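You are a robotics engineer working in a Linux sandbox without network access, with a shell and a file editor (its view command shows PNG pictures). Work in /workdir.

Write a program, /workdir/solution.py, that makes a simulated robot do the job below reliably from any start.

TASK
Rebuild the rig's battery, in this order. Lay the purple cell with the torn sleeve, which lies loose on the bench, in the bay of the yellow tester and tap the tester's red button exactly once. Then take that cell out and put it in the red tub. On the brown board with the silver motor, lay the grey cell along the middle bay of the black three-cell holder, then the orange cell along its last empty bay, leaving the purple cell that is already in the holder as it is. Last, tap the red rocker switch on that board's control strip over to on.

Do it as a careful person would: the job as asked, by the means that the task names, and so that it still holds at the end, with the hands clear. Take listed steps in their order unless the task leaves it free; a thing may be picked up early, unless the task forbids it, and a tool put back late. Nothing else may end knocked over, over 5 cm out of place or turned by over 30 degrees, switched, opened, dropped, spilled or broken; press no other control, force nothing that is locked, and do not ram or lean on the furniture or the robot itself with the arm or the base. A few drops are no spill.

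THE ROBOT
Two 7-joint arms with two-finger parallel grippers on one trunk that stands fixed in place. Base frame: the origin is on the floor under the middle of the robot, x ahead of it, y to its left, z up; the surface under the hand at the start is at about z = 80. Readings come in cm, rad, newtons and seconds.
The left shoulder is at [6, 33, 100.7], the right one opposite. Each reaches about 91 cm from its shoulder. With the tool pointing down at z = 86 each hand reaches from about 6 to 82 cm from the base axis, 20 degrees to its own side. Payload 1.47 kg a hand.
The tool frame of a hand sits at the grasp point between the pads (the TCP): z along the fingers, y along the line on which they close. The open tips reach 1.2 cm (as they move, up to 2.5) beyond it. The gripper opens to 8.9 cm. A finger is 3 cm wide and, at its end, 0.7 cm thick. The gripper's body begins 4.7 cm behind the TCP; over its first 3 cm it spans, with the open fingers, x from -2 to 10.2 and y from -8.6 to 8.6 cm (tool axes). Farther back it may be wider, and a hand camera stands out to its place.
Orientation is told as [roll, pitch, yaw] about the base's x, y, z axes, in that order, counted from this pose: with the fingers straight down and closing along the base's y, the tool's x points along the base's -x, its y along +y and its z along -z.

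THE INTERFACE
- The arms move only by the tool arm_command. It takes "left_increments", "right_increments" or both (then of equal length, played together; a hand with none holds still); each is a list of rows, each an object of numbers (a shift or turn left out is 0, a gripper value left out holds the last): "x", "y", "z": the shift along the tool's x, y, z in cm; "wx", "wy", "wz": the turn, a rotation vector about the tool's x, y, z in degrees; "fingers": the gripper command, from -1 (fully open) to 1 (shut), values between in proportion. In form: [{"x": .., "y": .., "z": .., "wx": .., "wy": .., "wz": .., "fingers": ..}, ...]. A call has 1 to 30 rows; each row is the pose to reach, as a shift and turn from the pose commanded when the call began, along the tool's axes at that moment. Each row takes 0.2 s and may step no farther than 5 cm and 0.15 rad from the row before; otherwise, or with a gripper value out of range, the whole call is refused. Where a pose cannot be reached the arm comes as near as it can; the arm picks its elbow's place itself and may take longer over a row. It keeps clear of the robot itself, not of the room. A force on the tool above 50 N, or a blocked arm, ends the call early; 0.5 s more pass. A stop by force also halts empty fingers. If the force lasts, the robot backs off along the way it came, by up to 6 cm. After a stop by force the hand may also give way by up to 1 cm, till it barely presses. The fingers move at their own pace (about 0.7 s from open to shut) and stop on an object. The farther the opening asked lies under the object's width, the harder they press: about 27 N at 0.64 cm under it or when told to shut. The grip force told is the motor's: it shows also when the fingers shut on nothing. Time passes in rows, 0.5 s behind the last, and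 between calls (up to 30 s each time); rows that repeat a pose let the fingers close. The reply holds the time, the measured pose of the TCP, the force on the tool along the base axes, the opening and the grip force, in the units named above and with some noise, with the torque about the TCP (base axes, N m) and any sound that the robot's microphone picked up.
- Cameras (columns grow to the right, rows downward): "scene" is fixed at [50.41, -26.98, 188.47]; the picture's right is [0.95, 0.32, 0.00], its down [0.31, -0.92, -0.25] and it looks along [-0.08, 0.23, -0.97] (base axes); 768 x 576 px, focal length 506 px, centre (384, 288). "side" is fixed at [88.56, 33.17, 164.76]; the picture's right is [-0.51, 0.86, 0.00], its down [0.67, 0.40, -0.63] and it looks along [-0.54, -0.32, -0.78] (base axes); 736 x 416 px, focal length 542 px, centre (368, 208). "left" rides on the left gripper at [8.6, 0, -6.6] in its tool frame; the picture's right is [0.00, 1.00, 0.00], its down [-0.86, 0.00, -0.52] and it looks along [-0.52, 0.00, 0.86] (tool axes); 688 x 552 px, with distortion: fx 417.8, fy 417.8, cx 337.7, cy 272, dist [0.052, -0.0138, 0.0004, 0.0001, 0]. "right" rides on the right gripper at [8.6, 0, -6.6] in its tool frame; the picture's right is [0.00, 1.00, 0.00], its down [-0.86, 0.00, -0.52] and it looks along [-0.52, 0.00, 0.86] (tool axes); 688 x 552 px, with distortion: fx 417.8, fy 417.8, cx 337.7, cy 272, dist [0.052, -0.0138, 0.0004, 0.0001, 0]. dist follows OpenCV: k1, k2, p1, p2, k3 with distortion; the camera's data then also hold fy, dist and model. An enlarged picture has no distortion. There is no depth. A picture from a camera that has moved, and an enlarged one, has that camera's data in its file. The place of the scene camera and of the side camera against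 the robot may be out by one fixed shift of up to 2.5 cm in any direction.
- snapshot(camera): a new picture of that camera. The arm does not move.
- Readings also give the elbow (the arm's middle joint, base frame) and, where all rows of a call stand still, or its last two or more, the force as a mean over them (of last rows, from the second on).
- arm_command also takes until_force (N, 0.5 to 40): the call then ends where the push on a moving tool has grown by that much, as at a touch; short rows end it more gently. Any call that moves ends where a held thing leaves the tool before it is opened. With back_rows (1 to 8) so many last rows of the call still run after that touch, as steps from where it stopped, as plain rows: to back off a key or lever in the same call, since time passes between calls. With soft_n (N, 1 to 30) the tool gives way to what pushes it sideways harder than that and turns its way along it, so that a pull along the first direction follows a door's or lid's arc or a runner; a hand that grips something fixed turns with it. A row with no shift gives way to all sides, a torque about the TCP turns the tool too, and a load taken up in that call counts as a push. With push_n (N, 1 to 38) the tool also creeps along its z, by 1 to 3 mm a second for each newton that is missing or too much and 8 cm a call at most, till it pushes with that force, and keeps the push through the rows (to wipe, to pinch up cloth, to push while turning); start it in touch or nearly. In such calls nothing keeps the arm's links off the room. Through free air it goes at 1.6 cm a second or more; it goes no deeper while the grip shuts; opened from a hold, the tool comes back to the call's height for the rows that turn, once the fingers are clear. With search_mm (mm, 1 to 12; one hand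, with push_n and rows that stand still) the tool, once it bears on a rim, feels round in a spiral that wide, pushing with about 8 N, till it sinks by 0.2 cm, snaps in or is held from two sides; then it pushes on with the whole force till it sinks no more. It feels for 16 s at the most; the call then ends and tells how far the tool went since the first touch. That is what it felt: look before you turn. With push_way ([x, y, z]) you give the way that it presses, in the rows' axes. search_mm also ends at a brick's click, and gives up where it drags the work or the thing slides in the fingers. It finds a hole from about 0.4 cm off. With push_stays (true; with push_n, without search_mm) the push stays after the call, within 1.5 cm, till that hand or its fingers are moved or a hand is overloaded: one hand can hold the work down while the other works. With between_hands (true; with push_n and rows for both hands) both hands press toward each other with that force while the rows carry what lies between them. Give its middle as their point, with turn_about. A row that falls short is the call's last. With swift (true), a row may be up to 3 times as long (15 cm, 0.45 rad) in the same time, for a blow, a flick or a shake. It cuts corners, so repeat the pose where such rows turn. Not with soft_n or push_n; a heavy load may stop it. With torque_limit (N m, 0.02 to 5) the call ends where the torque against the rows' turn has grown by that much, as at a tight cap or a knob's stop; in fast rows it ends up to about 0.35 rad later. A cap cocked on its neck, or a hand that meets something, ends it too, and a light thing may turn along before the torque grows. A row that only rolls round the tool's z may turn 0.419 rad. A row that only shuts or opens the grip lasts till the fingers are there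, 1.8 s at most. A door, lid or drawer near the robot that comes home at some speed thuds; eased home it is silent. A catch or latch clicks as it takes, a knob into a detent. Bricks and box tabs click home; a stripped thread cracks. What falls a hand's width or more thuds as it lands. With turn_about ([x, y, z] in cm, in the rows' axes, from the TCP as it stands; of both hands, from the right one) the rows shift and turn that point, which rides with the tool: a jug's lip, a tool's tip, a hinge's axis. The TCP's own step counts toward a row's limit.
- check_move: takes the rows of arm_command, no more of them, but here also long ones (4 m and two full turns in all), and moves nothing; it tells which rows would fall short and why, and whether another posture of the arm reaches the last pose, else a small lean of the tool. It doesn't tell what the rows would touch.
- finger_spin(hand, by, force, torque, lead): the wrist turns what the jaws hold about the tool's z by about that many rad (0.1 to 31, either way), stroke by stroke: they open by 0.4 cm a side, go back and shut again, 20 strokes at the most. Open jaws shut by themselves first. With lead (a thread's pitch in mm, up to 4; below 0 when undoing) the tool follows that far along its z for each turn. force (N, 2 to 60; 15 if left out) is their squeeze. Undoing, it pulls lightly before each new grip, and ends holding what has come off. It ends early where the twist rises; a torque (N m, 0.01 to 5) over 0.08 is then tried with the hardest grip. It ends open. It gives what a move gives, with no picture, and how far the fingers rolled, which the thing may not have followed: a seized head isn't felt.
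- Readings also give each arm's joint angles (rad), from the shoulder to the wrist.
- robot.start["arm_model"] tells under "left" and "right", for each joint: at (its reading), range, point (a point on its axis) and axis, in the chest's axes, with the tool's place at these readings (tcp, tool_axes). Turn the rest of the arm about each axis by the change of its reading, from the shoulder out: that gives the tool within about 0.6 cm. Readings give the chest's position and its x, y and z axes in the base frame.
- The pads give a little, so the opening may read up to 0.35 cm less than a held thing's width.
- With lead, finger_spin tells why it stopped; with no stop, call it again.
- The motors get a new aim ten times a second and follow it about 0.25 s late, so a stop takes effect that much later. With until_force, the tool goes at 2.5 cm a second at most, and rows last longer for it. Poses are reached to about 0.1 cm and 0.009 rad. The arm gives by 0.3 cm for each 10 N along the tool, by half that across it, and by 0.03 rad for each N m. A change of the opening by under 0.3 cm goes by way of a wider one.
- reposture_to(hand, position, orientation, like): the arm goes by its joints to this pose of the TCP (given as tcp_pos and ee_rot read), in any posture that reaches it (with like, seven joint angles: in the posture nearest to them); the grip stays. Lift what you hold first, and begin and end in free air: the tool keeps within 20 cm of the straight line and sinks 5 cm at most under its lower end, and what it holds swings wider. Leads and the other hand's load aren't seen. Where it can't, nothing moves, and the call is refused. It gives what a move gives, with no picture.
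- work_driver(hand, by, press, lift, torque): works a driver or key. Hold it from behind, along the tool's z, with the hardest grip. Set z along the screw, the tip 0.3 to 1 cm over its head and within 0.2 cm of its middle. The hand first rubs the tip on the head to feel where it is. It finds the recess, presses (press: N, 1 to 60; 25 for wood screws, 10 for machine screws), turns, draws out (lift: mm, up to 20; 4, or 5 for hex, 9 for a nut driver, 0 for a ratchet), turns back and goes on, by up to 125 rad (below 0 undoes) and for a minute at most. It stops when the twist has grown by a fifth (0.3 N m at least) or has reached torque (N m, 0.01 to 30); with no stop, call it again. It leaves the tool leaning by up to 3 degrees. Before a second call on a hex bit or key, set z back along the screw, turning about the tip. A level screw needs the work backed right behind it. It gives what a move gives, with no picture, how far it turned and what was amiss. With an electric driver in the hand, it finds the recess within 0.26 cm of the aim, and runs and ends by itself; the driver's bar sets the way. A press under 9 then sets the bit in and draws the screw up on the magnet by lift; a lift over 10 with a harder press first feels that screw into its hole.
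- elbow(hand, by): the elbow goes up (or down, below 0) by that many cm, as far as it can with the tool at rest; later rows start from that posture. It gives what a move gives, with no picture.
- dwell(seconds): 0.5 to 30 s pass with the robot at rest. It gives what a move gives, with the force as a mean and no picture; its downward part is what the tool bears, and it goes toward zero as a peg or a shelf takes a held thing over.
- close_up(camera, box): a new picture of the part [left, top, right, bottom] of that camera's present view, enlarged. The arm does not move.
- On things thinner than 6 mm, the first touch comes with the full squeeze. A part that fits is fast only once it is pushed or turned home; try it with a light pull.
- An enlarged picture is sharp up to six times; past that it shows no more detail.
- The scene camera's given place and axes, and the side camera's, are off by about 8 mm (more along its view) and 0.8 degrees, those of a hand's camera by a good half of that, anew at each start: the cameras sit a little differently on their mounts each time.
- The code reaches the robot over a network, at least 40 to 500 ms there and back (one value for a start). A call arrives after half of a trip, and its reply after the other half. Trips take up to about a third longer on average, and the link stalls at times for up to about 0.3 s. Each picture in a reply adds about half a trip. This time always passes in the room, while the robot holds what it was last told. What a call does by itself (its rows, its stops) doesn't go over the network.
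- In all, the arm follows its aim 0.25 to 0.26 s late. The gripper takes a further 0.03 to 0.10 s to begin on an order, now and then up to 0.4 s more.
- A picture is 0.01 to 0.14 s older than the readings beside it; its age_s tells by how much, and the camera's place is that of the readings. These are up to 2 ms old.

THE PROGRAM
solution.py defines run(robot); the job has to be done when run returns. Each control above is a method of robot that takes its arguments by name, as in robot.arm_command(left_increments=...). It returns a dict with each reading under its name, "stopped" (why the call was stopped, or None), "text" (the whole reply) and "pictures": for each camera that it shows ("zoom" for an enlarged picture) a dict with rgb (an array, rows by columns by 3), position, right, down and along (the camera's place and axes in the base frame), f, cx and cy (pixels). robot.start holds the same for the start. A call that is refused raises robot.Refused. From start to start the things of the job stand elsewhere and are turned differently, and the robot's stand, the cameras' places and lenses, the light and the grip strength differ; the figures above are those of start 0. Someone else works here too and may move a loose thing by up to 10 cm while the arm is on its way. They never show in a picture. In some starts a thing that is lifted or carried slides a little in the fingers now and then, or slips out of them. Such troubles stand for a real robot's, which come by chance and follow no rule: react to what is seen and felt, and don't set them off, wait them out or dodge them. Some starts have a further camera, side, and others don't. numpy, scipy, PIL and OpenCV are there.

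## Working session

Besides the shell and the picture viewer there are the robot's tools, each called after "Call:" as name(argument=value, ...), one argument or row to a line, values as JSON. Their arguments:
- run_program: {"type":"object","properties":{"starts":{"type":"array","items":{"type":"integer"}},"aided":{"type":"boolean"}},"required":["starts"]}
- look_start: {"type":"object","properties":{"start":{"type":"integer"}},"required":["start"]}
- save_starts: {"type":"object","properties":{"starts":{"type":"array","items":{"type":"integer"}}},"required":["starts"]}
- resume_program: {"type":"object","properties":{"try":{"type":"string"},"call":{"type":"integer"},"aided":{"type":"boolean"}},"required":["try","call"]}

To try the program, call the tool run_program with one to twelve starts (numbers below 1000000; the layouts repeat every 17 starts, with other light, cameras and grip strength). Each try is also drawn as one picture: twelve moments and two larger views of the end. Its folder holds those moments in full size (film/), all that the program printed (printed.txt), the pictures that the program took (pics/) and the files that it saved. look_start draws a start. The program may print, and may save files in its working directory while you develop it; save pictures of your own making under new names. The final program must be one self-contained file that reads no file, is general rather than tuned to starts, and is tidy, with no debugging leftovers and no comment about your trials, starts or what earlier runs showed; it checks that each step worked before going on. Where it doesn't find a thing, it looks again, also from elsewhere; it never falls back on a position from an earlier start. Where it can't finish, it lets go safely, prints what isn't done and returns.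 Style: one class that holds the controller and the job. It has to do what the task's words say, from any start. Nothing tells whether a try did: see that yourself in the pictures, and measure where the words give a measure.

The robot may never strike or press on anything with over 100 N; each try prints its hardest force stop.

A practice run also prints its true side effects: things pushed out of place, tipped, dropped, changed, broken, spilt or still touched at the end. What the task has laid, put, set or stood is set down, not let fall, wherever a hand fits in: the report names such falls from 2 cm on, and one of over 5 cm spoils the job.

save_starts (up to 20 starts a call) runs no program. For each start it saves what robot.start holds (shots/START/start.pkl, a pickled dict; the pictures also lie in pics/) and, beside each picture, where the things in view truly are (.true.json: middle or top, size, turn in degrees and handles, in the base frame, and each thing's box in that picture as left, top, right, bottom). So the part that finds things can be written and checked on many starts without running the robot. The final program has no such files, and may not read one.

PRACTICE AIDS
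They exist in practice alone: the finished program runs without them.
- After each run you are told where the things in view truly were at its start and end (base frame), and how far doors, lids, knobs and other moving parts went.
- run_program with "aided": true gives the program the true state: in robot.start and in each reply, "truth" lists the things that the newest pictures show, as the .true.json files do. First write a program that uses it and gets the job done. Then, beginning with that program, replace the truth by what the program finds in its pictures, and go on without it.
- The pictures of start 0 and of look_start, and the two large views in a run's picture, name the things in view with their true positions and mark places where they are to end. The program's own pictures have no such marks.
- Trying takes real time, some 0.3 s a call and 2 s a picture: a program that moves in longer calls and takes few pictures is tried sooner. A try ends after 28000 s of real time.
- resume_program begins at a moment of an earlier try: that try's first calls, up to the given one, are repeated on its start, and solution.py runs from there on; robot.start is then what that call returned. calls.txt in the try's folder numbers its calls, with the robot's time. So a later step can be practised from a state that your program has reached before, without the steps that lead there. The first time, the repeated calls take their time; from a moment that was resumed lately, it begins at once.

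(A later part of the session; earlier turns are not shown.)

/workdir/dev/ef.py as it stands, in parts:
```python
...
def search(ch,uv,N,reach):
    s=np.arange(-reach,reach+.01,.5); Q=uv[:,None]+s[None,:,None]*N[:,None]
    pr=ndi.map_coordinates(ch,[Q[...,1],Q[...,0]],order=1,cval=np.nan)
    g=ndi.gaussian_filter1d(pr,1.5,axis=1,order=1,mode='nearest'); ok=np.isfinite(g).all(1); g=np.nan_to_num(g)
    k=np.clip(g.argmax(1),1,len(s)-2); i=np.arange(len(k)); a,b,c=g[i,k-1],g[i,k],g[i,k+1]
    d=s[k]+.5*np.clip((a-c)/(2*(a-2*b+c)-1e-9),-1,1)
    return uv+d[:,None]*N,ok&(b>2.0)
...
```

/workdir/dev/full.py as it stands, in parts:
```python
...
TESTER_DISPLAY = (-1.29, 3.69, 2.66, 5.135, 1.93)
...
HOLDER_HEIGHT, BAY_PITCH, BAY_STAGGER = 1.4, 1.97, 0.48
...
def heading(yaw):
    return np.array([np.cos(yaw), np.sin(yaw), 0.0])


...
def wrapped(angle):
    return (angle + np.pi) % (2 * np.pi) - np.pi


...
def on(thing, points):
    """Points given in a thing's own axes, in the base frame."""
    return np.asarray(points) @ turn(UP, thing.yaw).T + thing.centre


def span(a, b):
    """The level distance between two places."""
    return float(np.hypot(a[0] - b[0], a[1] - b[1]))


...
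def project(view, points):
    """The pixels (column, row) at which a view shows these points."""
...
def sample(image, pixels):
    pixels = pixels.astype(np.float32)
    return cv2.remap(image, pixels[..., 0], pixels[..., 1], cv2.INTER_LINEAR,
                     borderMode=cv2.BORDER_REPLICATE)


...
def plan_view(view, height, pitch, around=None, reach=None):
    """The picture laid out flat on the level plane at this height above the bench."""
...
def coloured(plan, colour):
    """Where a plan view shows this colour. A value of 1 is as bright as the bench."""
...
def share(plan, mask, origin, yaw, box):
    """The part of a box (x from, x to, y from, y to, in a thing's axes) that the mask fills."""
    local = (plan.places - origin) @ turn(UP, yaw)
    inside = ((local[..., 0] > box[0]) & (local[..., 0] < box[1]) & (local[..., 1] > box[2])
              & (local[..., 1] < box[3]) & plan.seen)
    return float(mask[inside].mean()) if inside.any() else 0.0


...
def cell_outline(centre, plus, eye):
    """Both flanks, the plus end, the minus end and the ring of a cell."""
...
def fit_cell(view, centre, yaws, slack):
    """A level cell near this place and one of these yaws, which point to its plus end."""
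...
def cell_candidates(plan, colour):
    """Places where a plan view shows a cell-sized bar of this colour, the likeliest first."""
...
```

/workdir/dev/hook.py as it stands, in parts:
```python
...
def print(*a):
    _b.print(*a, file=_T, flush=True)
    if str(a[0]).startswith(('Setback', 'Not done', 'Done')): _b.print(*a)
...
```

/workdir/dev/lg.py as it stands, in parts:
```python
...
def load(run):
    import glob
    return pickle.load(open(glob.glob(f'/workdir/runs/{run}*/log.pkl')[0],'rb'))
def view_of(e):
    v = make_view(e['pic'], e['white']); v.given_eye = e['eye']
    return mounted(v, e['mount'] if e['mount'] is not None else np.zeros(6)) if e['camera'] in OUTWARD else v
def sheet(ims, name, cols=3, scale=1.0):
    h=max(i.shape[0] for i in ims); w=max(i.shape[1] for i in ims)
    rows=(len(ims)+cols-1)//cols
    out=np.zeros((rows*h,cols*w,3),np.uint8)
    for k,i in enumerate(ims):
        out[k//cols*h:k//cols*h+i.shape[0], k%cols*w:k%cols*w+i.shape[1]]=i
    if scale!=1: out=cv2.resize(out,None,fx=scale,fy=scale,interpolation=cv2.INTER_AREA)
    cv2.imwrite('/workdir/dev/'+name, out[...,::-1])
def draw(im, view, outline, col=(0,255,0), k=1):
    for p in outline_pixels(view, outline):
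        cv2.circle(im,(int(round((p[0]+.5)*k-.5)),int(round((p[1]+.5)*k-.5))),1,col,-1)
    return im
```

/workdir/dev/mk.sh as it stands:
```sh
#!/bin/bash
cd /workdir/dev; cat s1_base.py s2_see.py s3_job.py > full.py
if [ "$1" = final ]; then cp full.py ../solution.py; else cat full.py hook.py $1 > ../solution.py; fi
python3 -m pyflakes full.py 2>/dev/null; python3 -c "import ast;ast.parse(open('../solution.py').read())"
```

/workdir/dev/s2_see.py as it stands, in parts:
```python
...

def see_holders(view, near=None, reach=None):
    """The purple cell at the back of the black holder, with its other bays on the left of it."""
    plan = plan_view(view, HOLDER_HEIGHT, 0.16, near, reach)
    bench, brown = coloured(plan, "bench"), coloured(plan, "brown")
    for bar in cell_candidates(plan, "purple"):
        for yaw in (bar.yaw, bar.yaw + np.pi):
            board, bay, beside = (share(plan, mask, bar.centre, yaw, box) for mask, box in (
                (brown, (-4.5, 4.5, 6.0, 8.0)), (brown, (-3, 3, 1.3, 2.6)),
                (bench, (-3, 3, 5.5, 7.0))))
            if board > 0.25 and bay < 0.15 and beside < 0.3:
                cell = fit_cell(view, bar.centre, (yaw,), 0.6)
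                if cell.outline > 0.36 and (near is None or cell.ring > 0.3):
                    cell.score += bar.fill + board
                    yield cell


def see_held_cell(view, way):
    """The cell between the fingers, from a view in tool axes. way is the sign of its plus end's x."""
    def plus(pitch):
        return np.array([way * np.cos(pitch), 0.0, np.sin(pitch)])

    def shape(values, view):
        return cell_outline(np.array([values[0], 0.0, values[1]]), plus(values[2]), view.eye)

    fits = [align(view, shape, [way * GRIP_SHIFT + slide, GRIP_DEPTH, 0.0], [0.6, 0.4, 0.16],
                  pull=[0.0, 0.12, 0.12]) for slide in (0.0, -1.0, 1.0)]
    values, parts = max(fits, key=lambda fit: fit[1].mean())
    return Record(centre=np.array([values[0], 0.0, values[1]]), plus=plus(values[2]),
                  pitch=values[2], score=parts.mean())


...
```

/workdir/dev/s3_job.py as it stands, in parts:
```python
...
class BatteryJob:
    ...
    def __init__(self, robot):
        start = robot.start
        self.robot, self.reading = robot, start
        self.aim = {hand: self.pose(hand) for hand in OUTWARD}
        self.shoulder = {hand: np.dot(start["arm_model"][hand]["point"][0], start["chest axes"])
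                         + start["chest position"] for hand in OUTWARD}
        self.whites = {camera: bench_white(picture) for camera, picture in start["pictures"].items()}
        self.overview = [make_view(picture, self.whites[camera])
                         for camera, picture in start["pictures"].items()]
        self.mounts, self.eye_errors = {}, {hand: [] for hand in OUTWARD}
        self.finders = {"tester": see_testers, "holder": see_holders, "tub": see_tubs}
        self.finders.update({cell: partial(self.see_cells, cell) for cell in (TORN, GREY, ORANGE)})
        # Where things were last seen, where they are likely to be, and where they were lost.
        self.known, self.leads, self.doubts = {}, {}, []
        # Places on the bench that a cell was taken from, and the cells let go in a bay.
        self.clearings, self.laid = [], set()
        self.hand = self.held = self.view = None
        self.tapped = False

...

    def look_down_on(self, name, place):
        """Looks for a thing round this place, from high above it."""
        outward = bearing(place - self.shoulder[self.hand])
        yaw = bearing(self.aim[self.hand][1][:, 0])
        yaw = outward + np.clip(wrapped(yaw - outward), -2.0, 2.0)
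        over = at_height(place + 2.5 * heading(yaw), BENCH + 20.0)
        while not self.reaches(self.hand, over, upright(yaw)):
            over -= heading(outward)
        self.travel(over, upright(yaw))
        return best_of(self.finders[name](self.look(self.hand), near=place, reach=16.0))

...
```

```bash
cd /workdir/runs/025_start9; head -40 trace.txt; grep -n "^c1[3-6][0-9]" cells.txt | cut -c1-200; grep -h shows_result ../02[2345]*/trace.txt | sort | uniq -c; cat /workdir/dev/lg.py
```

```text
[17s #5 r] look_down_on tester -> {centre=[ 47.52 -17.07  80.  ] yaw=89.95 score=1.36}
[27s #6 l] home_in tester 8.90 -> {centre=[ 48.42 -16.73  80.  ] yaw=89.21 score=1.39}
[32s #7 l] home_in tester 8.90 -> {centre=[ 48.27 -17.37  80.  ] yaw=89.21 score=1.49}
[35s #8 l] home_in tester 8.90 -> {centre=[ 48.35 -17.46  80.  ] yaw=89.26 score=1.30}
[39s #9 l] home_in tester 8.90 -> {centre=[ 47.62 -17.47  80.  ] yaw=89.26 score=1.47}
      camera_mount (array([0.04, 0.49, 0.27]), array([ 0.01,  0.  , -0.07]), '{centre=[ 47.96 -17.03  80.  ] yaw=89.28}', 0.9)
[53s #10 r] home_in tester 8.90 -> {centre=[ 47.63 -17.35  80.  ] yaw=89.95 score=1.37}
[58s #11 r] home_in tester 8.90 -> {centre=[ 48.25 -17.4   80.  ] yaw=90.00 score=1.52}
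[61s #12 r] home_in tester 8.90 -> {centre=[ 48.26 -17.39  80.  ] yaw=89.95 score=1.47}
[65s #13 r] home_in tester 8.90 -> {centre=[ 48.42 -16.76  80.  ] yaw=90.00 score=1.44}
      camera_mount (array([-0.45,  0.09, -0.  ]), array([-0.01, -0.09,  0.03]), '{centre=[ 47.97 -16.98  80.  ] yaw=89.96}', 0.96)
[74s #14 r] look_down_on holder -> {centre=[71.4 -2.2 81.4] yaw=91.96 outline=0.69 ring=0.82 score=2.84}
[92s #15 l] look_down_on torn cell -> {centre=[39.99 15.63 80.92] yaw=-60.74 outline=0.47 ring=0.54 score=2.75}
[100s #16 l] home_in torn cell 3.20 -> {centre=[40.02 15.59 80.92] yaw=-60.46 outline=0.49 ring=0.68 score=2.86}
Setback (injected) slip of torn cell at [42.03  7.7  87.84]
Setback: the torn cell slipped out of the fingers
[131s #17 l] look_down_on torn cell -> {centre=[41.42  8.7  80.92] yaw=-31.96 outline=0.51 ring=0.66 score=1.87}
[139s #18 l] home_in torn cell 3.20 -> {centre=[41.45  8.68 80.92] yaw=-32.21 outline=0.46 ring=0.76 score=1.90}
[156s #19 l] home_in tester -> {centre=[ 47.92 -16.91  80.  ] yaw=89.21 score=1.22}
      see_held_cell {centre=[0.71 0.   2.14] pitch=0.65 score=0.55}
[156s #19 l] measure_grip  -> {centre=[0.71 0.   2.14] pitch=0.65 score=0.55}
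        F [-2.6  1.5 12.2] [48.01, -17.45, 84.58] 
[180s #20 l] home_in tester 0.90 -> {centre=[ 48.03 -17.05  80.  ] yaw=89.58 score=1.27}
      lies_in True
[185s #20 l] touch 3.40 9.00 -> 85.40
[186s #20 l] press 0.00 -> 0.02
[189s #21 l] home_in tester 0.90 -> {centre=[ 48.05 -17.03  80.  ] yaw=89.58 score=1.28}
      lies_in True
[191s #22 l] home_in tester 0.90 -> {centre=[ 48.05 -17.05  80.  ] yaw=89.50 score=1.27}
      shows_result False
        F [0.1 0.  0.2] [44.06, -19.85, 87.27] ['heard: click']
[199s #22 l] tap  -> 0.16
[202s #23 l] home_in tester 0.90 -> {centre=[ 48.03 -17.03  80.  ] yaw=89.58 score=1.27}
      shows_result False
[214s #24 r] look_down_on tub -> {centre=[ 47.3  -55.24  80.  ] yaw=131.99 score=1.60}
[222s #25 r] home_in tester 0.90 -> {centre=[ 48.06 -16.98  80.  ] yaw=90.00 score=1.35}
      lies_in True
[231s #25 r] touch 2.20 3.00 -> 84.46
        F [-5.   1.  18.6] [48.27, -19.27, 84.9] 
Setback (injected) slip of torn cell at [ 47.01 -42.33  87.81]
94:c130 312.0s l tcp [34.74 10.06 99.98] gap 0.80 F [-0.1  0.6  0.1]
95:c132 316.9s l tcp [ 34.28  44.01 108.12] gap 0.80 F [0.1 0.5 0.1]
96:c133 322.5s r tcp [ 33.   -12.97  97.73] gap 3.20 F [-0.1 -0.1 -0.5]
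97:c134 327.1s r tcp [32.29  9.94 90.13] gap 3.20 F [-0.9  0.4  0.2]
98:c136 330.3s r tcp [32.13  9.37 85.16] gap 3.20 F [-0.4  0.2 -0.7] | grey l [32.8, 9.2, 80.9] yaw -15.0 z [80.0, 81.8] tool [-0.69 -0.01  4.26]
99:c137 332.7s r tcp [32.17  9.43 83.37] gap 3.20 F [0.3 0.2 0.4] | grey l [32.8, 9.2, 80.9] yaw -15.0 z [80.0, 81.8] tool [-0.67 -0.07  2.47]
100:c138 333.8s r tcp [32.17  9.43 83.39] gap 3.20 F [-0.2 -0.6  0. ] | grey l [32.8, 9.2, 80.9] yaw -15.0 z [80.0, 81.8] tool [-0.67 -0.07  2.49]
101:c139 335.0s r tcp [32.05  9.41 83.08] gap 3.20 F [-0.4  0.7  1. ] | grey l [32.8, 9.2, 80.9] yaw -15.0 z [80.0, 81.8] tool [-0.77 -0.    2.18]
102:c140 336.2s r tcp [32.05  9.41 83.21] gap 3.20 F [0.7 0.5 0.3] | grey l [32.8, 9.2, 80.9] yaw -15.0 z [80.0, 81.8] tool [-0.77 -0.    2.31]
103:c141 337.9s r tcp [32.05  9.4  83.2 ] gap 1.86 F [-0.7  0.2  0.2] | grey l [32.8, 9.2, 80.9] yaw -14.0 z [80.0, 81.8] tool [-0.78 -0.02  2.3 ]
104:c142 339.7s r tcp [32.01  9.44 87.81] gap 1.86 F [-1.3 -0.1 -0.4] | grey l [32.8, 9.2, 85.5] yaw -14.0 z [84.6, 86.5] tool [-0.84 -0.03  2.31]
105:c144 344.0s r tcp [48.68 -1.29 87.74] gap 0.00 F [-0.1  0.5 -0.5] | grey l [45.2, 0.1, 80.9] yaw -14.0 z [79.9, 81.9] tool [3.69 0.47 6.86]
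106:c145 345.2s r tcp [48.66 -1.2  90.05] gap 0.00 F [0.5 0.3 0.1]
107:c146 348.0s r tcp [ 41.25 -22.75  98.95] gap 0.00 F [-0.6 -1.  -0.7]
108:c148 364.7s r tcp [49.12 -3.71 99.88] gap 0.00 F [-0.2 -0.3  0. ]
109:c150 373.2s r tcp [44.41  0.26 89.94] gap 3.21 F [-0.3  0.3  0. ]
110:c152 379.9s r tcp [44.39  0.32 85.02] gap 3.21 F [ 0.1 -0.4 -0.2] | grey l [45.2, 0.1, 80.9] yaw -14.0 z [79.9, 81.9] tool [0.85 0.01 4.12]
111:c153 382.3s r tcp [44.33  0.36 83.12] gap 3.21 F [-0.2  0.   0.1] | grey l [45.2, 0.1, 80.9] yaw -14.0 z [79.9, 81.9] tool [0.91 0.04 2.22]
112:c154 383.5s r tcp [44.33  0.37 83.14] gap 3.21 F [-0.2  0.7  0.2] | grey l [45.2, 0.1, 80.9] yaw -14.0 z [79.9, 81.9] tool [0.91 0.04 2.24]
113:c155 384.7s r tcp [44.53  0.27 83.12] gap 3.21 F [0.4 0.1 0. ] | grey l [45.2, 0.1, 80.9] yaw -14.0 z [79.9, 81.9] tool [ 0.69 -0.    2.22]
114:c156 385.9s r tcp [44.56  0.35 83.23] gap 3.21 F [ 0.5 -0.5  0.2] | grey l [45.2, 0.1, 80.9] yaw -14.0 z [79.9, 81.9] tool [0.69 0.1  2.33]
115:c157 387.9s r tcp [44.56  0.35 83.23] gap 1.83 F [ 0.2 -0.4 -0.8] | grey l [45.2, 0.2, 80.9] yaw -14.0 z [79.9, 81.9] tool [0.67 0.   2.33]
116:c158 389.7s r tcp [44.54  0.3  87.94] gap 1.83 F [ 0.3  0.1 -0.5] | grey l [45.2, 0.2, 85.6] yaw -14.0 z [84.6, 86.6] tool [ 0.67 -0.05  2.34]
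117:c159 391.6s r tcp [50.89 -2.92 87.88] gap 1.79 F [ 0.8 -0.1 -0.8] | grey l [51.6, -3.1, 85.6] yaw -14.0 z [84.6, 86.6] tool [0.74 0.01 2.28]
118:c160 395.4s r tcp [65.46 -1.87 87.88] gap 1.79 F [ 0.1  0.2 -1. ] | grey l [65.9, -2.6, 85.6] yaw -88.0 z [84.6, 86.6] tool [0.73 0.01 2.32]
119:c162 398.3s r tcp [ 66.05  -7.21 100.04] gap 1.79 F [-0.4  0.1 -0.4] | grey l [66.1, -7.9, 97.7] yaw -88.0 z [96.7, 98.8] tool [ 0.68 -0.03  2.34]
120:c164 401.2s r tcp [67.92 -6.36 97.02] gap 1.79 F [-0.2  1.3 -1.4] | grey l [68.3, -7.0, 94.7] yaw -46.0 z [93.6, 95.8] tool [0.72 0.03 2.33]
121:c165 405.6s r tcp [32.8   9.16 87.9 ] gap 1.79 F [-0.8 -0.3 -0.6] | grey l [33.5, 9.0, 85.6] yaw -15.0 z [84.6, 86.6] tool [ 0.71 -0.02  2.3 ]
122:c166 407.8s r tcp [32.78  9.2  85.38] gap 1.79 F [ 0.5  0.2 -0.1] | grey l [33.5, 9.0, 83.1] yaw -15.0 z [82.0, 84.1] tool [0.74 0.02 2.28]
123:c167 410.6s r tcp [32.8   9.23 83.23] gap 1.79 F [ 0.1 -0.1  0.7] | grey l [33.5, 9.0, 80.9] yaw -15.0 z [79.9, 82.0] tool [0.73 0.05 2.33]
124:c168 412.3s r tcp [32.8   9.23 83.23] gap 3.18 F [-0.4  0.3  0.2] | grey l [33.5, 9.1, 80.9] yaw -15.0 z [79.9, 81.9] tool [ 0.7  -0.05  2.33]
125:c169 413.9s r tcp [32.81  9.22 90.  ] gap 3.18 F [ 0.9  0.  -0.6]
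     19       shows_result False
     17       shows_result True
import pickle, sys, numpy as np, cv2
sys.path.insert(0,'/workdir/dev')
from full import *
np.set_printoptions(suppress=True, precision=2, linewidth=200)
def load(run):
    import glob
    return pickle.load(open(glob.glob(f'/workdir/runs/{run}*/log.pkl')[0],'rb'))
def view_of(e):
    v = make_view(e['pic'], e['white']); v.given_eye = e['eye']
    return mounted(v, e['mount'] if e['mount'] is not None else np.zeros(6)) if e['camera'] in OUTWARD else v
def sheet(ims, name, cols=3, scale=1.0):
    h=max(i.shape[0] for i in ims); w=max(i.shape[1] for i in ims)
    rows=(len(ims)+cols-1)//cols
    out=np.zeros((rows*h,cols*w,3),np.uint8)
    for k,i in enumerate(ims):
        out[k//cols*h:k//cols*h+i.shape[0], k%cols*w:k%cols*w+i.shape[1]]=i
    if scale!=1: out=cv2.resize(out,None,fx=scale,fy=scale,interpolation=cv2.INTER_AREA)
    cv2.imwrite('/workdir/dev/'+name, out[...,::-1])
def draw(im, view, outline, col=(0,255,0), k=1):
    for p in outline_pixels(view, outline):
        cv2.circle(im,(int(round((p[0]+.5)*k-.5)),int(round((p[1]+.5)*k-.5))),1,col,-1)
    return im
```

```bash
cd /workdir/dev; cat > x1.py <<'E'
from lg import *
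L=load('025_start9')
sheet([L[i]['pic']['rgb'] for i in (21,22,34,35)], 'o.png', cols=2)
for i in (34,35):
    e=L[i]; v=view_of(e); print(i, e['camera'], e['pose'][0], e['known'].get('holder'))
    plan = plan_view(v, HOLDER_HEIGHT, 0.16, np.array([71.4,-2.2,81.4]), 14.0)
    bench, brown = coloured(plan, "bench"), coloured(plan, "brown")
    for bar in cell_candidates(plan, "purple"):
        for yaw in (bar.yaw, bar.yaw + np.pi):
            board, bay, beside = (share(plan, mask, bar.centre, yaw, box) for mask, box in (
                (brown, (-4.5, 4.5, 6.0, 8.0)), (brown, (-3, 3, 1.3, 2.6)),
                (bench, (-3, 3, 5.5, 7.0))))
            cell = fit_cell(v, bar.centre, (yaw,), 0.6)
            print(bar.centre, np.degrees(yaw), bar.fill, board, bay, beside, cell)
E
python3 x1.py
```

```text
34 right [65.46 -1.87 87.88] (array([71.4, -2.2, 81.4]), np.float64(1.6050820410806104))
[71.64 -2.12 81.4 ] 90.0 0.9798230528831482 0.4143049932523617 0.0 0.3933933933933934 namespace(centre=array([71.5 , -2.29, 81.4 ]), yaw=np.float64(1.6016534696520397), outline=np.float64(0.6432142238132655), ring=np.float64(0.8027646005153656), score=np.float64(1.0765065994113683))
[71.64 -2.12 81.4 ] 270.0 0.9798230528831482 0.2925170068027211 0.125 0.03303303303303303 namespace(centre=array([71.5 , -2.25, 81.4 ]), yaw=np.float64(-1.5416534696520392), outline=np.float64(0.6678333074785769), ring=np.float64(0.08313273563398979), score=np.float64(0.5924595609266543))
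[71.8   0.92 81.4 ] 74.99999999999999 0.4497586190700531 0.00995732574679943 0.35737704918032787 0.05099150141643059 namespace(centre=array([71.74,  0.41, 81.4 ]), yaw=np.float64(1.5104255104243185), outline=np.float64(0.34917025852482764), ring=np.float64(0.16503111142665147), score=np.float64(0.39485798481851814))
[71.8   0.92 81.4 ] 255.00000000000003 0.4497586190700531 0.5376955903271693 0.24262295081967214 0.0028328611898017 namespace(centre=array([72.15,  1.52, 81.4 ]), yaw=np.float64(-1.9903100003083312), outline=np.float64(0.30393081836328906), ring=np.float64(0.2194334211028311), score=np.float64(0.396748049462613))
35 right [ 66.05  -7.21 100.04] (array([71.4, -2.2, 81.4]), np.float64(1.6050820410806104))
[71.48 -1.96 81.4 ] 90.0 0.9920845031738281 0.2874493927125506 0.0 0.6636636636636637 namespace(centre=array([71.52, -2.26, 81.4 ]), yaw=np.float64(1.6222248982234682), outline=np.float64(0.6874340288341045), ring=np.float64(0.6700468450784683), score=np.float64(1.0189800146222114))
[71.48 -1.96 81.4 ] 270.0 0.9920845031738281 0.41295546558704455 0.0 0.003003003003003003 namespace(centre=array([71.54, -2.28, 81.4 ]), yaw=np.float64(-1.5322248982234674), outline=np.float64(0.6871331108734011), ring=np.float64(0.0495525442995131), score=np.float64(0.5843932697083801))
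[71.96  1.08 81.4 ] 67.5 0.4067038893699646 0.0 0.48534201954397393 0.5954415954415955 namespace(centre=array([71.86,  1.41, 81.4 ]), yaw=np.float64(1.4048972450961728), outline=np.float64(0.36665030025882905), ring=np.float64(0.12775040257940323), score=np.float64(0.38274552201264544))
[71.96  1.08 81.4 ] 247.49999999999997 0.4067038893699646 0.4757834757834758 0.1563517915309446 0.09686609686609686 namespace(centre=array([71.55,  1.45, 81.4 ]), yaw=np.float64(-1.7766382656364783), outline=np.float64(0.32674652445712127), ring=np.float64(0.19282860197126866), score=np.float64(0.396377240945585))
[71.8 -5.  81.4] 105.0 0.3780217170715332 0.45376955903271693 0.28524590163934427 0.34844192634560905 namespace(centre=array([71.67, -4.46, 81.4 ]), yaw=np.float64(1.652595714594046), outline=np.float64(0.5204938746348489), ring=np.float64(0.14584670793265103), score=np.float64(0.5184877952607347))
[71.8 -5.  81.4] 285.0 0.3780217170715332 0.3968705547652916 0.07213114754098361 0.0 namespace(centre=array([71.71, -5.34, 81.4 ]), yaw=np.float64(-1.5104255104243185), outline=np.float64(0.3739853268285515), ring=np.float64(0.5423351854085923), score=np.float64(0.6788228912488559))
```

View /workdir/dev/o.png

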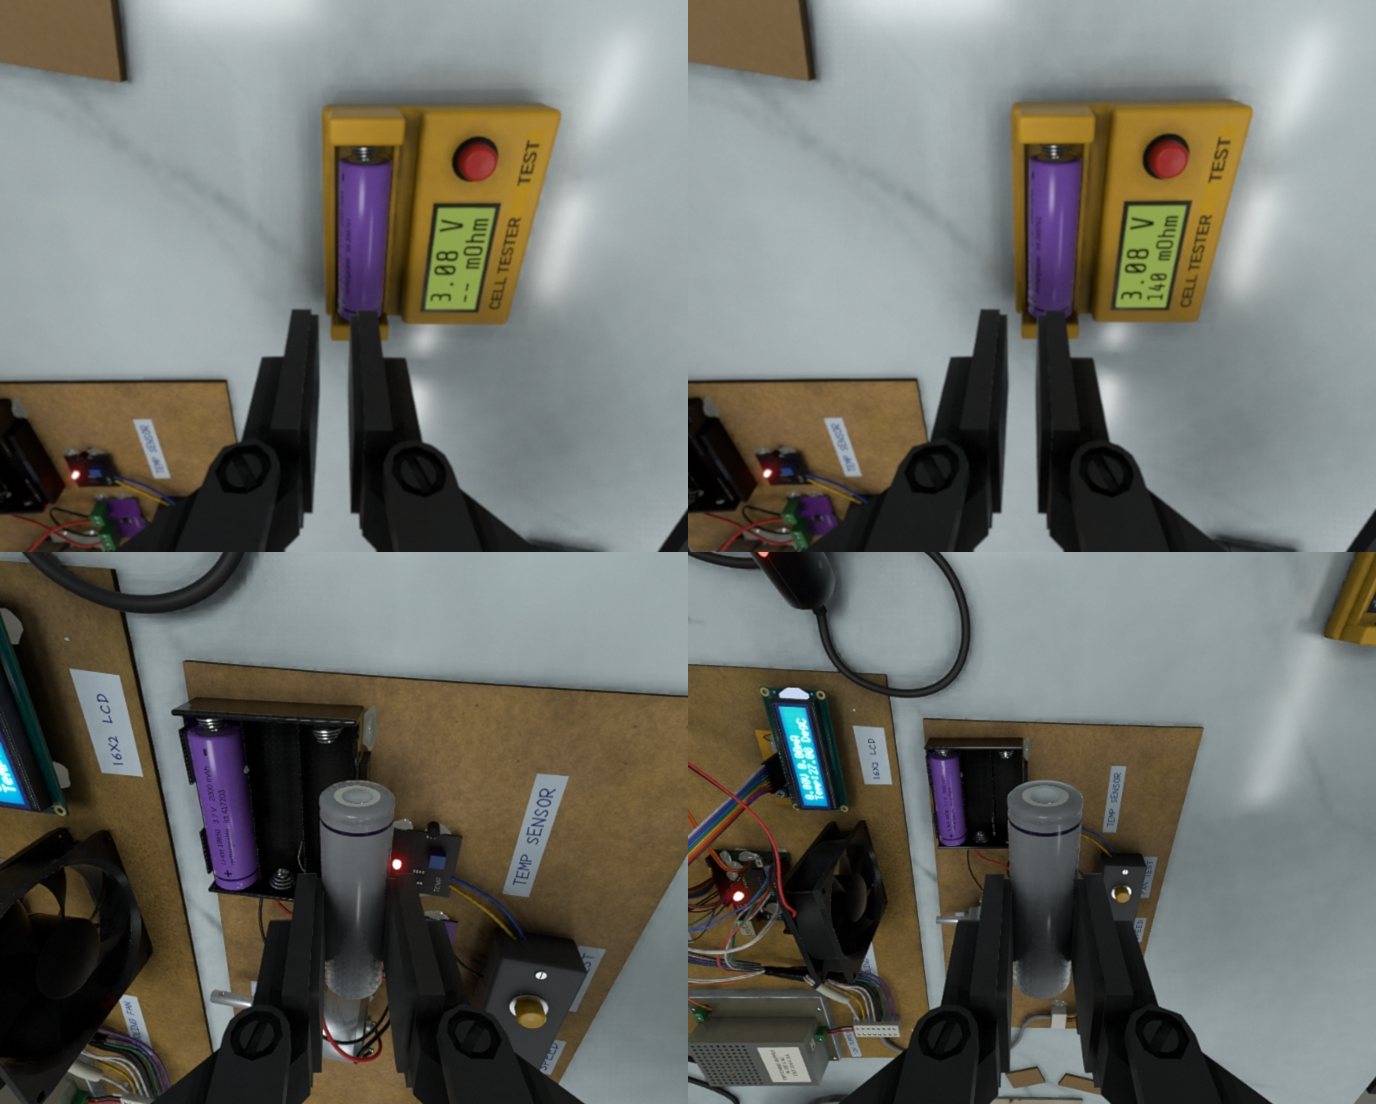

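```bash
cd /workdir/dev; cat > h10.py <<'E'
from lg import *
import glob,re,os
ims=[]
for d in sorted(glob.glob('/workdir/runs/0[12]*/log.pkl')):
    run=d.split('/')[-2]
    if int(run[:3])<18: continue
    tr=open(os.path.dirname(d)+'/trace.txt').read().split('\n')
    L=None; out=[]
    for k,l in enumerate(tr):
        if 'shows_result' in l:
            m=re.search(r'#(\d+).*centre=\[(.*?)\] yaw=(\S+)',tr[k-1])
            if not m: continue
            L=L or pickle.load(open(d,'rb'))
            v=view_of(L[int(m[1])-1]); t=Record(centre=np.array([float(x) for x in m[2].split()]),yaw=np.radians(float(m[3])))
            g=np.mgrid[3.8:-1.4:-0.025,2.6:5.2:0.025]
            pts=np.dstack([g[0],g[1],np.full_like(g[0],1.93)]).transpose(1,0,2)
            im=sample(v.rgb,project(v,on(t,pts)))
            val=im.max(2)
            X,Y=pts[...,0],pts[...,1]
            ref=np.percentile(val[(X>-0.9)&(X<3.3)&(Y>3.0)&(Y<4.8)],75)
            dark=np.clip(1-val/ref-0.1,0,1)
            box=(X>1.7)&(X<3.3)&(Y>4.05)&(Y<4.8)
            plan = plan_view(v, TESTER_DISPLAY[4], 0.03, t.centre, 7.0)
            lit = coloured(plan, "green"); ink = plan.value < 0.7 * np.median(plan.value[lit])
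            out.append(f"{l.split()[-1]:5s} {share(plan, ink, t.centre, t.yaw, (1.9, 3.1, 4.1, 4.27)):.2f} {dark[box].mean():.3f}")
            ims.append((np.clip(im/ref*200,0,255)).astype(np.uint8))
    print(run,' | '.join(out))
sheet(ims,'o.png',cols=8,scale=0.85)
E
python3 h10.py
```

```text
Traceback (most recent call last):
  File "/workdir/dev/h10.py", line 7, in <module>
    tr=open(os.path.dirname(d)+'/trace.txt').read().split('\n')
       ~~~~^^^^^^^^^^^^^^^^^^^^^^^^^^^^^^^^^
FileNotFoundError: [Errno 2] No such file or directory: '/workdir/runs/018_start0/trace.txt'
```

View /workdir/dev/o.png

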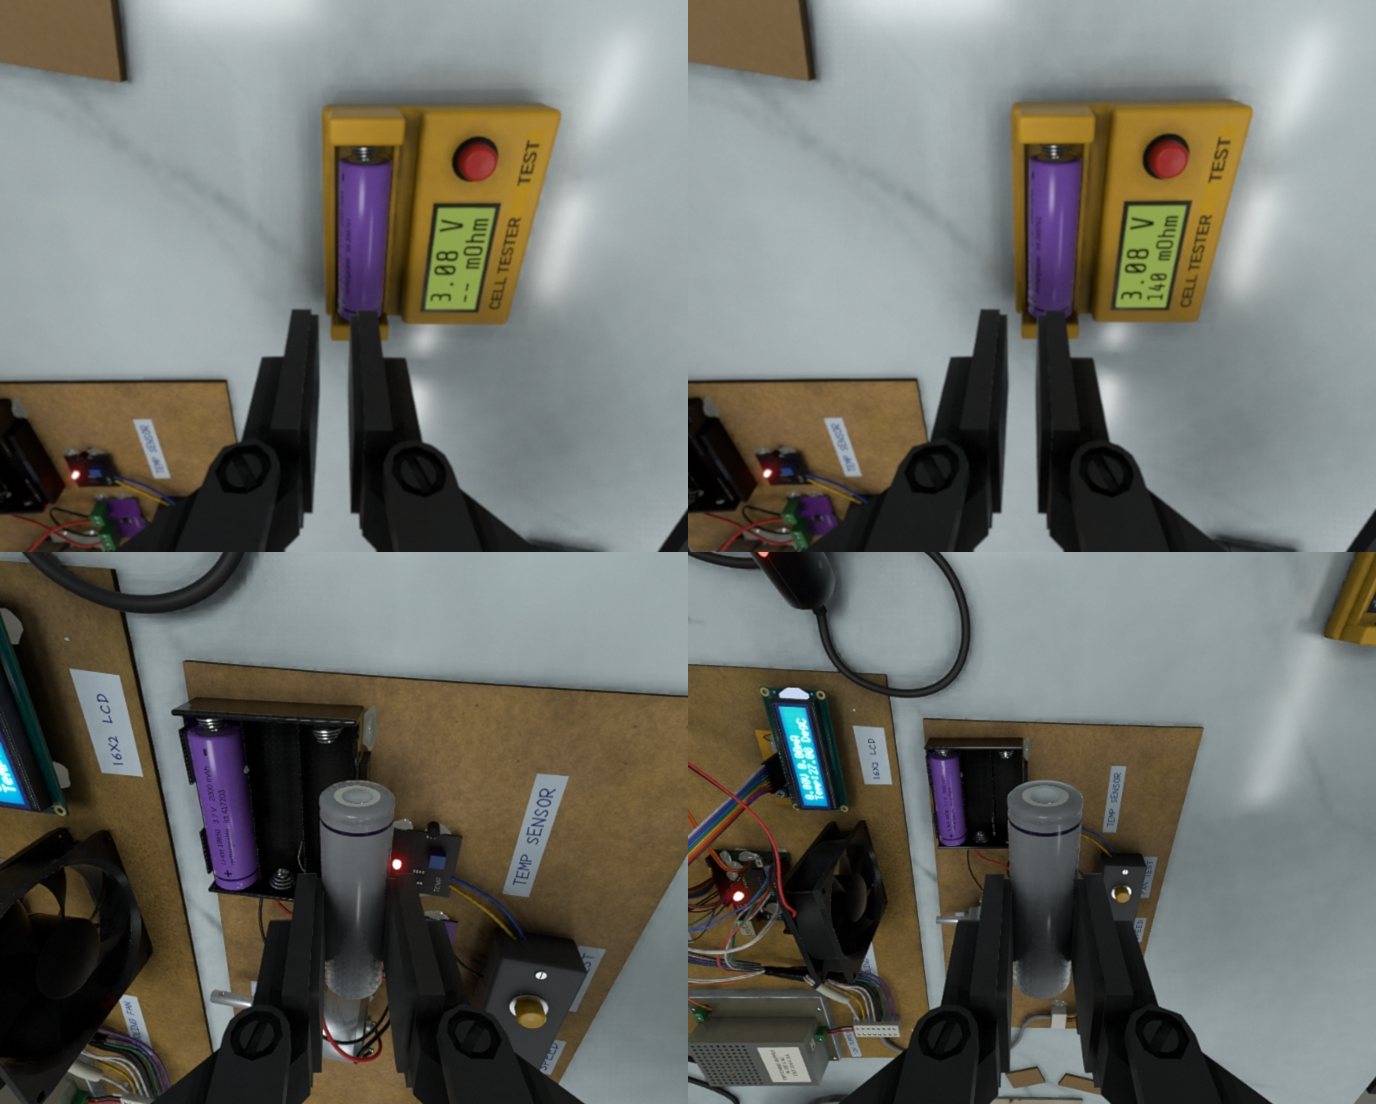

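```bash
cd /workdir/dev; sed -i "s#tr=open(os.path.dirname(d)+'/trace.txt').read().split('\\\\n')#f=os.path.dirname(d)+'/trace.txt'; tr=open(f if os.path.exists(f) else os.path.dirname(d)+'/printed.txt').read().split('\\\\n')#" h10.py; python3 h10.py
```

```text
018_start0 False 0.00 0.031 | True  0.34 0.180
019_start1 False 0.00 0.016 | True  0.20 0.115
019_start2 False 0.00 0.028 | True  0.34 0.165
019_start3 False 0.00 0.025 | True  0.29 0.161
019_start4 
019_start5 
019_start6 False 0.00 0.017 | True  0.19 0.122
020_start10 False 0.00 0.021 | True  0.27 0.135
020_start11 False 0.00 0.023 | True  0.29 0.150
020_start12 False 0.00 0.016 | True  0.17 0.120
020_start7 False 0.00 0.017 | True  0.18 0.126
020_start8 False 0.00 0.025 | True  0.29 0.150
020_start9 False 0.00 0.022 | True  0.26 0.145
021_start13 False 0.00 0.029 | True  0.30 0.169
021_start14 False 0.00 0.016 | True  0.22 0.121
021_start15 False 0.00 0.023 | True  0.31 0.145
021_start16 False 0.00 0.017 | True  0.21 0.123
021_start4 False 0.00 0.019 | True  0.24 0.135
021_start5 False 0.00 0.023 | True  0.32 0.144
022_start1003 False 0.00 0.022 | True  0.27 0.143
022_start2058 False 0.00 0.026 | True  0.28 0.146
022_start3113 False 0.00 0.023 | True  0.35 0.154
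022_start40168 False 0.00 0.022 | True  0.29 0.149
022_start51223 False 0.00 0.015 | True  0.13 0.113
022_start602278 False 0.00 0.024 | True  0.28 0.150
022_start713333 False 0.00 0.024 | True  0.31 0.141
022_start824388 False 0.00 0.023 | True  0.32 0.151
023_start40168 False 0.00 0.022 | True  0.31 0.143
023_start7 False 0.00 0.017 | True  0.22 0.123
024_start0 False 0.00 0.031 | True  0.33 0.181
024_start13 False 0.00 0.029 | True  0.30 0.169
024_start3 False 0.00 0.026 | True  0.31 0.160
024_start9 False 0.00 0.022 | True  0.28 0.147
025_start0 False 0.00 0.032 | True  0.34 0.180
025_start13 False 0.00 0.021 | True  0.18 0.125
025_start3 False 0.00 0.026 | True  0.31 0.161
025_start9 False 0.00 0.014 | False 0.03 0.105
```

```bash
cd /workdir/dev; python3 - <<'E'
s=open('s2_see.py').read()
old=s[s.index('def see_holders'):s.index('def see_held_cell')]
new='''def see_holders(view, near=None, reach=None, last=None):
    """The purple cell at the back of the black holder, with its other bays on the left of it.

    A held cell may hide the board, so a holder that was seen before is known by its cell alone.
    """
    plan = plan_view(view, HOLDER_HEIGHT, 0.16, near, reach)
    bench, brown = coloured(plan, "bench"), coloured(plan, "brown")
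    for bar in cell_candidates(plan, "purple"):
        for yaw in (bar.yaw, bar.yaw + np.pi):
            board, bay, beside = (share(plan, mask, bar.centre, yaw, box) for mask, box in (
                (brown, (-4.5, 4.5, 6.0, 8.0)), (brown, (-3, 3, 1.3, 2.6)),
                (bench, (-3, 3, 5.5, 7.0))))
            if last:
                likely, yaws = bar.fill > 0.6 and np.cos(yaw - last.yaw) > 0.5, (yaw,)
            else:
                likely = board > 0.25 and bay < 0.15 and beside < 0.3
                yaws = (yaw,) if near is None else (yaw, yaw + np.pi)
            if likely:
                cell = fit_cell(view, bar.centre, yaws, 0.6)
                if (cell.outline > 0.36 and np.cos(cell.yaw - yaw) > 0
                        and (near is None or cell.ring > 0.3)):
                    cell.score += bar.fill + board
                    yield cell


'''
s=s.replace(old,new)
s=s.replace('''    ink = plan.value < 0.7 * np.median(plan.value[lit])
    return share(plan, ink, tester.centre, tester.yaw, (1.9, 3.1, 4.1, 4.27)) > 0.1''','''    ink = np.clip(0.9 - plan.value / np.percentile(plan.value[lit], 75), 0, 1)
    return share(plan, ink, tester.centre, tester.yaw, (1.7, 3.3, 4.05, 4.8)) > 0.06''')
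open('s2_see.py','w').write(s)
s=open('s3_job.py').read()
s=s.replace('''self.finders = {"tester": see_testers, "holder": see_holders, "tub": see_tubs}''','''self.finders = {"tester": see_testers, "holder": self.see_holders, "tub": see_tubs}''')
s=s.replace('''    def look_down_on(self''','''    def see_holders(self, view, near=None, reach=None):
        return see_holders(view, near, reach, self.known.get("holder"))

    def look_down_on(self''')
open('s3_job.py','w').write(s)
E
./mk.sh inj.py
cat > h10.py <<'E'
from lg import *
import glob,re,os
for d in sorted(glob.glob('/workdir/runs/0[12]*/log.pkl')):
    run=d.split('/')[-2]
    if int(run[:3])<18: continue
    f=os.path.dirname(d)+'/trace.txt'; tr=open(f if os.path.exists(f) else os.path.dirname(d)+'/printed.txt').read().split('\n')
    L=pickle.load(open(d,'rb')); out=[]; hs=[]
    for k,l in enumerate(tr):
        if 'shows_result' in l:
            m=re.search(r'#(\d+).*centre=\[(.*?)\] yaw=(\S+)',tr[k-1])
            if not m: continue
            v=view_of(L[int(m[1])-1]); t=Record(centre=np.array([float(x) for x in m[2].split()]),yaw=np.radians(float(m[3])))
            plan = plan_view(v, TESTER_DISPLAY[4], 0.03, t.centre, 7.0)
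            lit = coloured(plan, "green"); ink = np.clip(0.9 - plan.value / np.percentile(plan.value[lit], 75), 0, 1)
            out.append(f"{share(plan, ink, t.centre, t.yaw, (1.7, 3.3, 4.05, 4.8)):.3f}")
        m=re.search(r'#(\d+) .\] (\w+) holder.*centre=\[(.*?)\] yaw=(\S+)',l)
        if m:
            e=L[int(m[1])-1]; v=view_of(e); c=np.array([float(x) for x in m[3].split()]); yaw=np.radians(float(m[4]))
            last=e['known'].get('holder'); last=last and Record(centre=last[0],yaw=last[1])
            plan = plan_view(v, HOLDER_HEIGHT, 0.16, c, 14)
            bars=list(cell_candidates(plan,'purple'))
            r=sorted(see_holders(v,c,14.0,last),key=lambda t:-t.score)
            hs.append('MISS' if not r else f"{'T' if last else 'F'}{bars[0].fill:.2f}/{r[0].ring:.2f}"+('' if span(r[0].centre,c)<0.1 and abs(wrapped(r[0].yaw-yaw))<0.03 else 'DIFF')+'+'*(len(r)-1))
    print(run,' '.join(out),'|',' '.join(hs),flush=True)
E
python3 h10.py
```

```text
018_start0 0.025 0.158 | F0.98/0.85 T0.98/0.78 T0.98/0.78
019_start1 0.013 0.105 | F0.99/0.69DIFF T0.98/0.78 T0.99/0.74
019_start2 0.022 0.148 | F1.00/0.72+ T0.99/0.76 T0.98/0.78
019_start3 0.021 0.145 | F0.99/0.76 T0.98/0.82 T0.98/0.77
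019_start4  | 
019_start5  | 
019_start6 0.014 0.109 | F0.99/0.70DIFF+ T0.98/0.70 T0.97/0.74
020_start10 0.017 0.121 | F0.99/0.79DIFF+ T0.99/0.77 T0.99/0.78
020_start11 0.018 0.136 | F0.98/0.84+ T0.98/0.82 T0.98/0.84
020_start12 0.013 0.109 | F0.99/0.81DIFF+ T0.98/0.82 T0.98/0.82
020_start7 0.014 0.116 | F0.98/0.76DIFF+ T0.98/0.78 T0.98/0.75
020_start8 0.020 0.134 | F0.97/0.77 T0.98/0.77 T0.99/0.71
020_start9 0.018 0.131 | F0.99/0.82 T0.99/0.79 T0.98/0.74
021_start13 0.024 0.152 | F0.98/0.60DIFF+ T0.98/0.76 T0.97/0.82
021_start14 0.013 0.112 | F0.98/0.78DIFF+ T0.98/0.79 T0.98/0.83
021_start15 0.019 0.132 | F0.99/0.71DIFF+ T0.98/0.73 T0.98/0.75
021_start16 0.014 0.111 | F0.98/0.72DIFF+ T0.98/0.78 T0.99/0.79
021_start4 0.016 0.122 | F1.00/0.79 T0.98/0.75 T0.97/0.81
021_start5 0.018 0.128 | F1.00/0.67+ T0.98/0.63 T0.98/0.75
022_start1003 0.018 0.127 | F1.00/0.81 T0.99/0.80 T0.99/0.77
022_start2058 0.021 0.130 | F0.98/0.72DIFF T0.98/0.79 T0.98/0.75
022_start3113 0.019 0.140 | F0.98/0.74DIFF+ T0.99/0.71 T0.98/0.82
022_start40168 0.018 0.135 | F0.99/0.65DIFF+ T0.99/0.73 T0.99/0.72
022_start51223 0.012 0.103 | F1.00/0.70DIFF T0.99/0.69 T0.98/0.77
022_start602278 0.020 0.136 | F0.98/0.65DIFF+ T0.98/0.70 T0.98/0.80
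022_start713333 0.019 0.124 | F0.99/0.58DIFF+ T0.99/0.73 T0.98/0.80
022_start824388 0.019 0.136 | F0.99/0.72DIFF T0.98/0.76 T0.99/0.75
023_start40168 0.018 0.131 | F0.99/0.69DIFF+ T0.99/0.76 T0.99/0.74
023_start7 0.014 0.114 | F0.99/0.73DIFF+ T0.98/0.78 T0.98/0.76
024_start0 0.026 0.160 | F0.99/0.86 T0.98/0.85 T0.99/0.84 T0.98/0.84
024_start13 0.024 0.154 | F0.98/0.72DIFF+
024_start3 0.022 0.145 | F0.99/0.80
024_start9 0.018 0.131 | F0.99/0.82 T0.99/0.79 T0.98/0.82
025_start0 0.026 0.161 | F0.99/0.85 T0.98/0.84 T0.96/0.83DIFF T0.98/0.86 T0.98/0.85 T0.98/0.85 T0.98/0.86
025_start13 0.016 0.109 | F0.98/0.69DIFF+ T0.98/0.74 T0.92/0.64 T0.99/0.73 T0.97/0.84 T0.98/0.83 T0.98/0.84
025_start3 0.021 0.145 | F0.99/0.79 T0.98/0.80 T0.98/0.68 T0.98/0.80 T0.98/0.80 T0.98/0.81 T0.98/0.80
025_start9 0.011 0.093 | F0.99/0.82 T0.99/0.68DIFF
```

```bash
cd /workdir/dev; cat > h11.py <<'E'
from lg import *
import glob,re,os
for d in sorted(glob.glob('/workdir/runs/02[0-5]*/log.pkl')):
    run=d.split('/')[-2]
    f=os.path.dirname(d)+'/trace.txt'; tr=open(f if os.path.exists(f) else os.path.dirname(d)+'/printed.txt').read().split('\n')
    L=pickle.load(open(d,'rb'))
    for k,l in enumerate(tr):
        m=re.search(r'#(\d+) .\] (\w+) holder.*centre=\[(.*?)\] yaw=(\S+)',l)
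        if m:
            e=L[int(m[1])-1]; v=view_of(e); c=np.array([float(x) for x in m[3].split()]); yaw=np.radians(float(m[4]))
            last=e['known'].get('holder'); last=last and Record(centre=last[0],yaw=last[1])
            r=sorted(see_holders(v,c,14.0,last),key=lambda t:-t.score)
            if len(r)>1 or span(r[0].centre,c)>0.1 or abs(wrapped(r[0].yaw-yaw))>0.03:
                print(run,m[1],e['camera'],' | '.join(f"{(t.centre-c)[:2]} {np.degrees(wrapped(t.yaw-yaw)):.1f} o{t.outline:.2f} r{t.ring:.2f} s{t.score:.2f}" for t in r),flush=True)
E
python3 h11.py
```

```text
020_start10 14 left [ 0.01 -0.62] -179.3 o0.68 r0.79 s2.45 | [ 0.22 -3.42] -178.3 o0.46 r0.48 s1.53
020_start11 14 left [0.01 0.01] 0.2 o0.69 r0.84 s2.74 | [ 0.29 -3.41] -176.0 o0.46 r0.46 s1.53
020_start12 14 left [ 0.04 -0.61] 179.5 o0.70 r0.81 s2.41 | [ 0.31 -3.18] -175.8 o0.51 r0.49 s1.49
020_start7 14 left [ 0.04 -0.65] 179.5 o0.69 r0.76 s2.40 | [-0.05 -3.45] 168.2 o0.41 r0.35 s1.22
021_start13 14 left [ 0.04 -0.66] -180.0 o0.71 r0.60 s2.29 | [ 0.33 -3.23] -174.6 o0.49 r0.47 s1.49
021_start14 14 left [ 0.04 -0.6 ] -180.0 o0.71 r0.78 s2.42 | [ 0.27 -3.19] -176.0 o0.49 r0.46 s1.52
021_start15 15 left [ 0.02 -0.64] 179.5 o0.70 r0.71 s2.36 | [ 0.36 -3.27] -175.3 o0.46 r0.47 s1.48
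021_start16 14 left [ 0.04 -0.66] -179.5 o0.70 r0.72 s2.37 | [ 0.27 -3.27] -176.0 o0.48 r0.47 s1.49
021_start5 14 left [0.01 0.01] 0.2 o0.65 r0.67 s2.59 | [ 0.32 -3.53] -175.9 o0.41 r0.49 s1.51
022_start2058 14 left [ 0.04 -0.68] -179.0 o0.70 r0.72 s2.37
022_start3113 14 left [ 0.04 -0.67] -178.5 o0.68 r0.74 s2.39 | [ 0.49 -3.19] -175.3 o0.48 r0.50 s1.57
022_start40168 14 left [ 0.03 -0.84] 179.3 o0.70 r0.65 s2.41 | [ 0.16 -3.35] -178.2 o0.49 r0.47 s1.59
022_start51223 14 left [ 0.04 -0.86] -179.5 o0.66 r0.70 s2.30
022_start602278 14 left [ 0.19 -0.69] 177.1 o0.66 r0.65 s2.32 | [ 0.42 -3.32] -177.8 o0.47 r0.49 s1.56
022_start713333 14 left [ 0.04 -0.7 ] 179.0 o0.68 r0.58 s2.21 | [ 0.44 -3.27] -171.9 o0.49 r0.46 s1.45
022_start824388 14 left [ 0.04 -0.86] 179.3 o0.69 r0.72 s2.34
023_start40168 14 left [-0.01 -0.7 ] -179.0 o0.71 r0.69 s2.37 | [ 0.31 -3.27] -175.0 o0.49 r0.47 s1.51
023_start7 14 left [ 0.04 -0.61] 180.0 o0.69 r0.73 s2.36 | [ 0.34 -3.18] -175.2 o0.49 r0.48 s1.48
024_start13 14 left [ 0.02 -0.66] -179.5 o0.71 r0.72 s2.37 | [ 0.32 -3.25] -175.2 o0.49 r0.49 s1.51
025_start0 32 right [0.22 0.01] 1.7 o0.49 r0.83 s2.64
025_start13 14 left [ 0.04 -0.66] 179.6 o0.70 r0.69 s2.35 | [ 0.36 -3.25] -174.5 o0.49 r0.49 s1.52
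025_start9 36 right [-0.04  0.67] -179.5 o0.69 r0.68 s2.31
```

```bash
cd /workdir/runs; grep -h holder 025_start13/trace.txt 022_start2058/trace.txt 023_start7/trace.txt| head -20; cd ../dev; cat > x1.py <<'E'
from lg import *
L=load('025_start13'); e=L[13]; v=view_of(e)
im=e['pic']['rgb'].copy()
for t in see_holders(v,np.array([71.4,2.2,81.4]),14.0):
    print(t); draw(im,v,cell_outline(t.centre,heading(t.yaw),v.eye))
sheet([e['pic']['rgb'],im],'o.png',cols=2)
E
python3 x1.py
```

```text
[77s #14 l] look_down_on holder -> {centre=[71.57  2.75 81.4 ] yaw=92.36 outline=0.59 ring=0.77 score=2.62}
[314s #31 l] home_in holder -> {centre=[71.49  2.73 81.4 ] yaw=91.72 outline=0.65 ring=0.73 score=2.41}
[329s #32 l] home_in holder 0.90 -> {centre=[71.63  2.7  81.4 ] yaw=92.69 outline=0.50 ring=0.62 score=2.41}
[351s #33 l] home_in holder 0.90 -> {centre=[71.58  2.72 81.4 ] yaw=92.46 outline=0.63 ring=0.72 score=2.61}
[420s #38 r] home_in holder -> {centre=[71.61  2.71 81.4 ] yaw=91.87 outline=0.72 ring=0.83 score=2.73}
[434s #39 r] home_in holder 0.90 -> {centre=[71.63  2.77 81.4 ] yaw=91.77 outline=0.70 ring=0.84 score=2.77}
[457s #40 r] home_in holder 0.90 -> {centre=[71.63  2.79 81.4 ] yaw=91.80 outline=0.69 ring=0.84 score=2.66}
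[84s #14 l] look_down_on holder -> {centre=[76.51  2.82 81.4 ] yaw=92.55 outline=0.62 ring=0.76 score=2.60}
[230s #26 l] home_in holder -> {centre=[76.52  2.68 81.4 ] yaw=92.46 outline=0.68 ring=0.79 score=2.56}
[298s #29 l] home_in holder -> {centre=[76.6   2.78 81.4 ] yaw=93.19 outline=0.69 ring=0.77 score=2.57}
[80s #14 l] look_down_on holder -> {centre=[71.56  2.83 81.4 ] yaw=92.46 outline=0.63 ring=0.76 score=2.64}
[250s #28 l] home_in holder -> {centre=[71.49  2.72 81.4 ] yaw=92.34 outline=0.66 ring=0.76 score=2.65}
[298s #31 l] home_in holder -> {centre=[71.56  2.74 81.4 ] yaw=92.46 outline=0.67 ring=0.74 score=2.59}
namespace(centre=array([71.6 ,  2.05, 81.4 ]), yaw=np.float64(-1.5365106125091819), outline=np.float64(0.7197946708649396), ring=np.float64(0.6447637403383851), score=np.float64(2.3271892522717605))
namespace(centre=array([71.92, -0.48, 81.4 ]), yaw=np.float64(-1.4404826532814612), outline=np.float64(0.49681589020676054), ring=np.float64(0.47610603549789277), score=np.float64(1.532315414498635))
```

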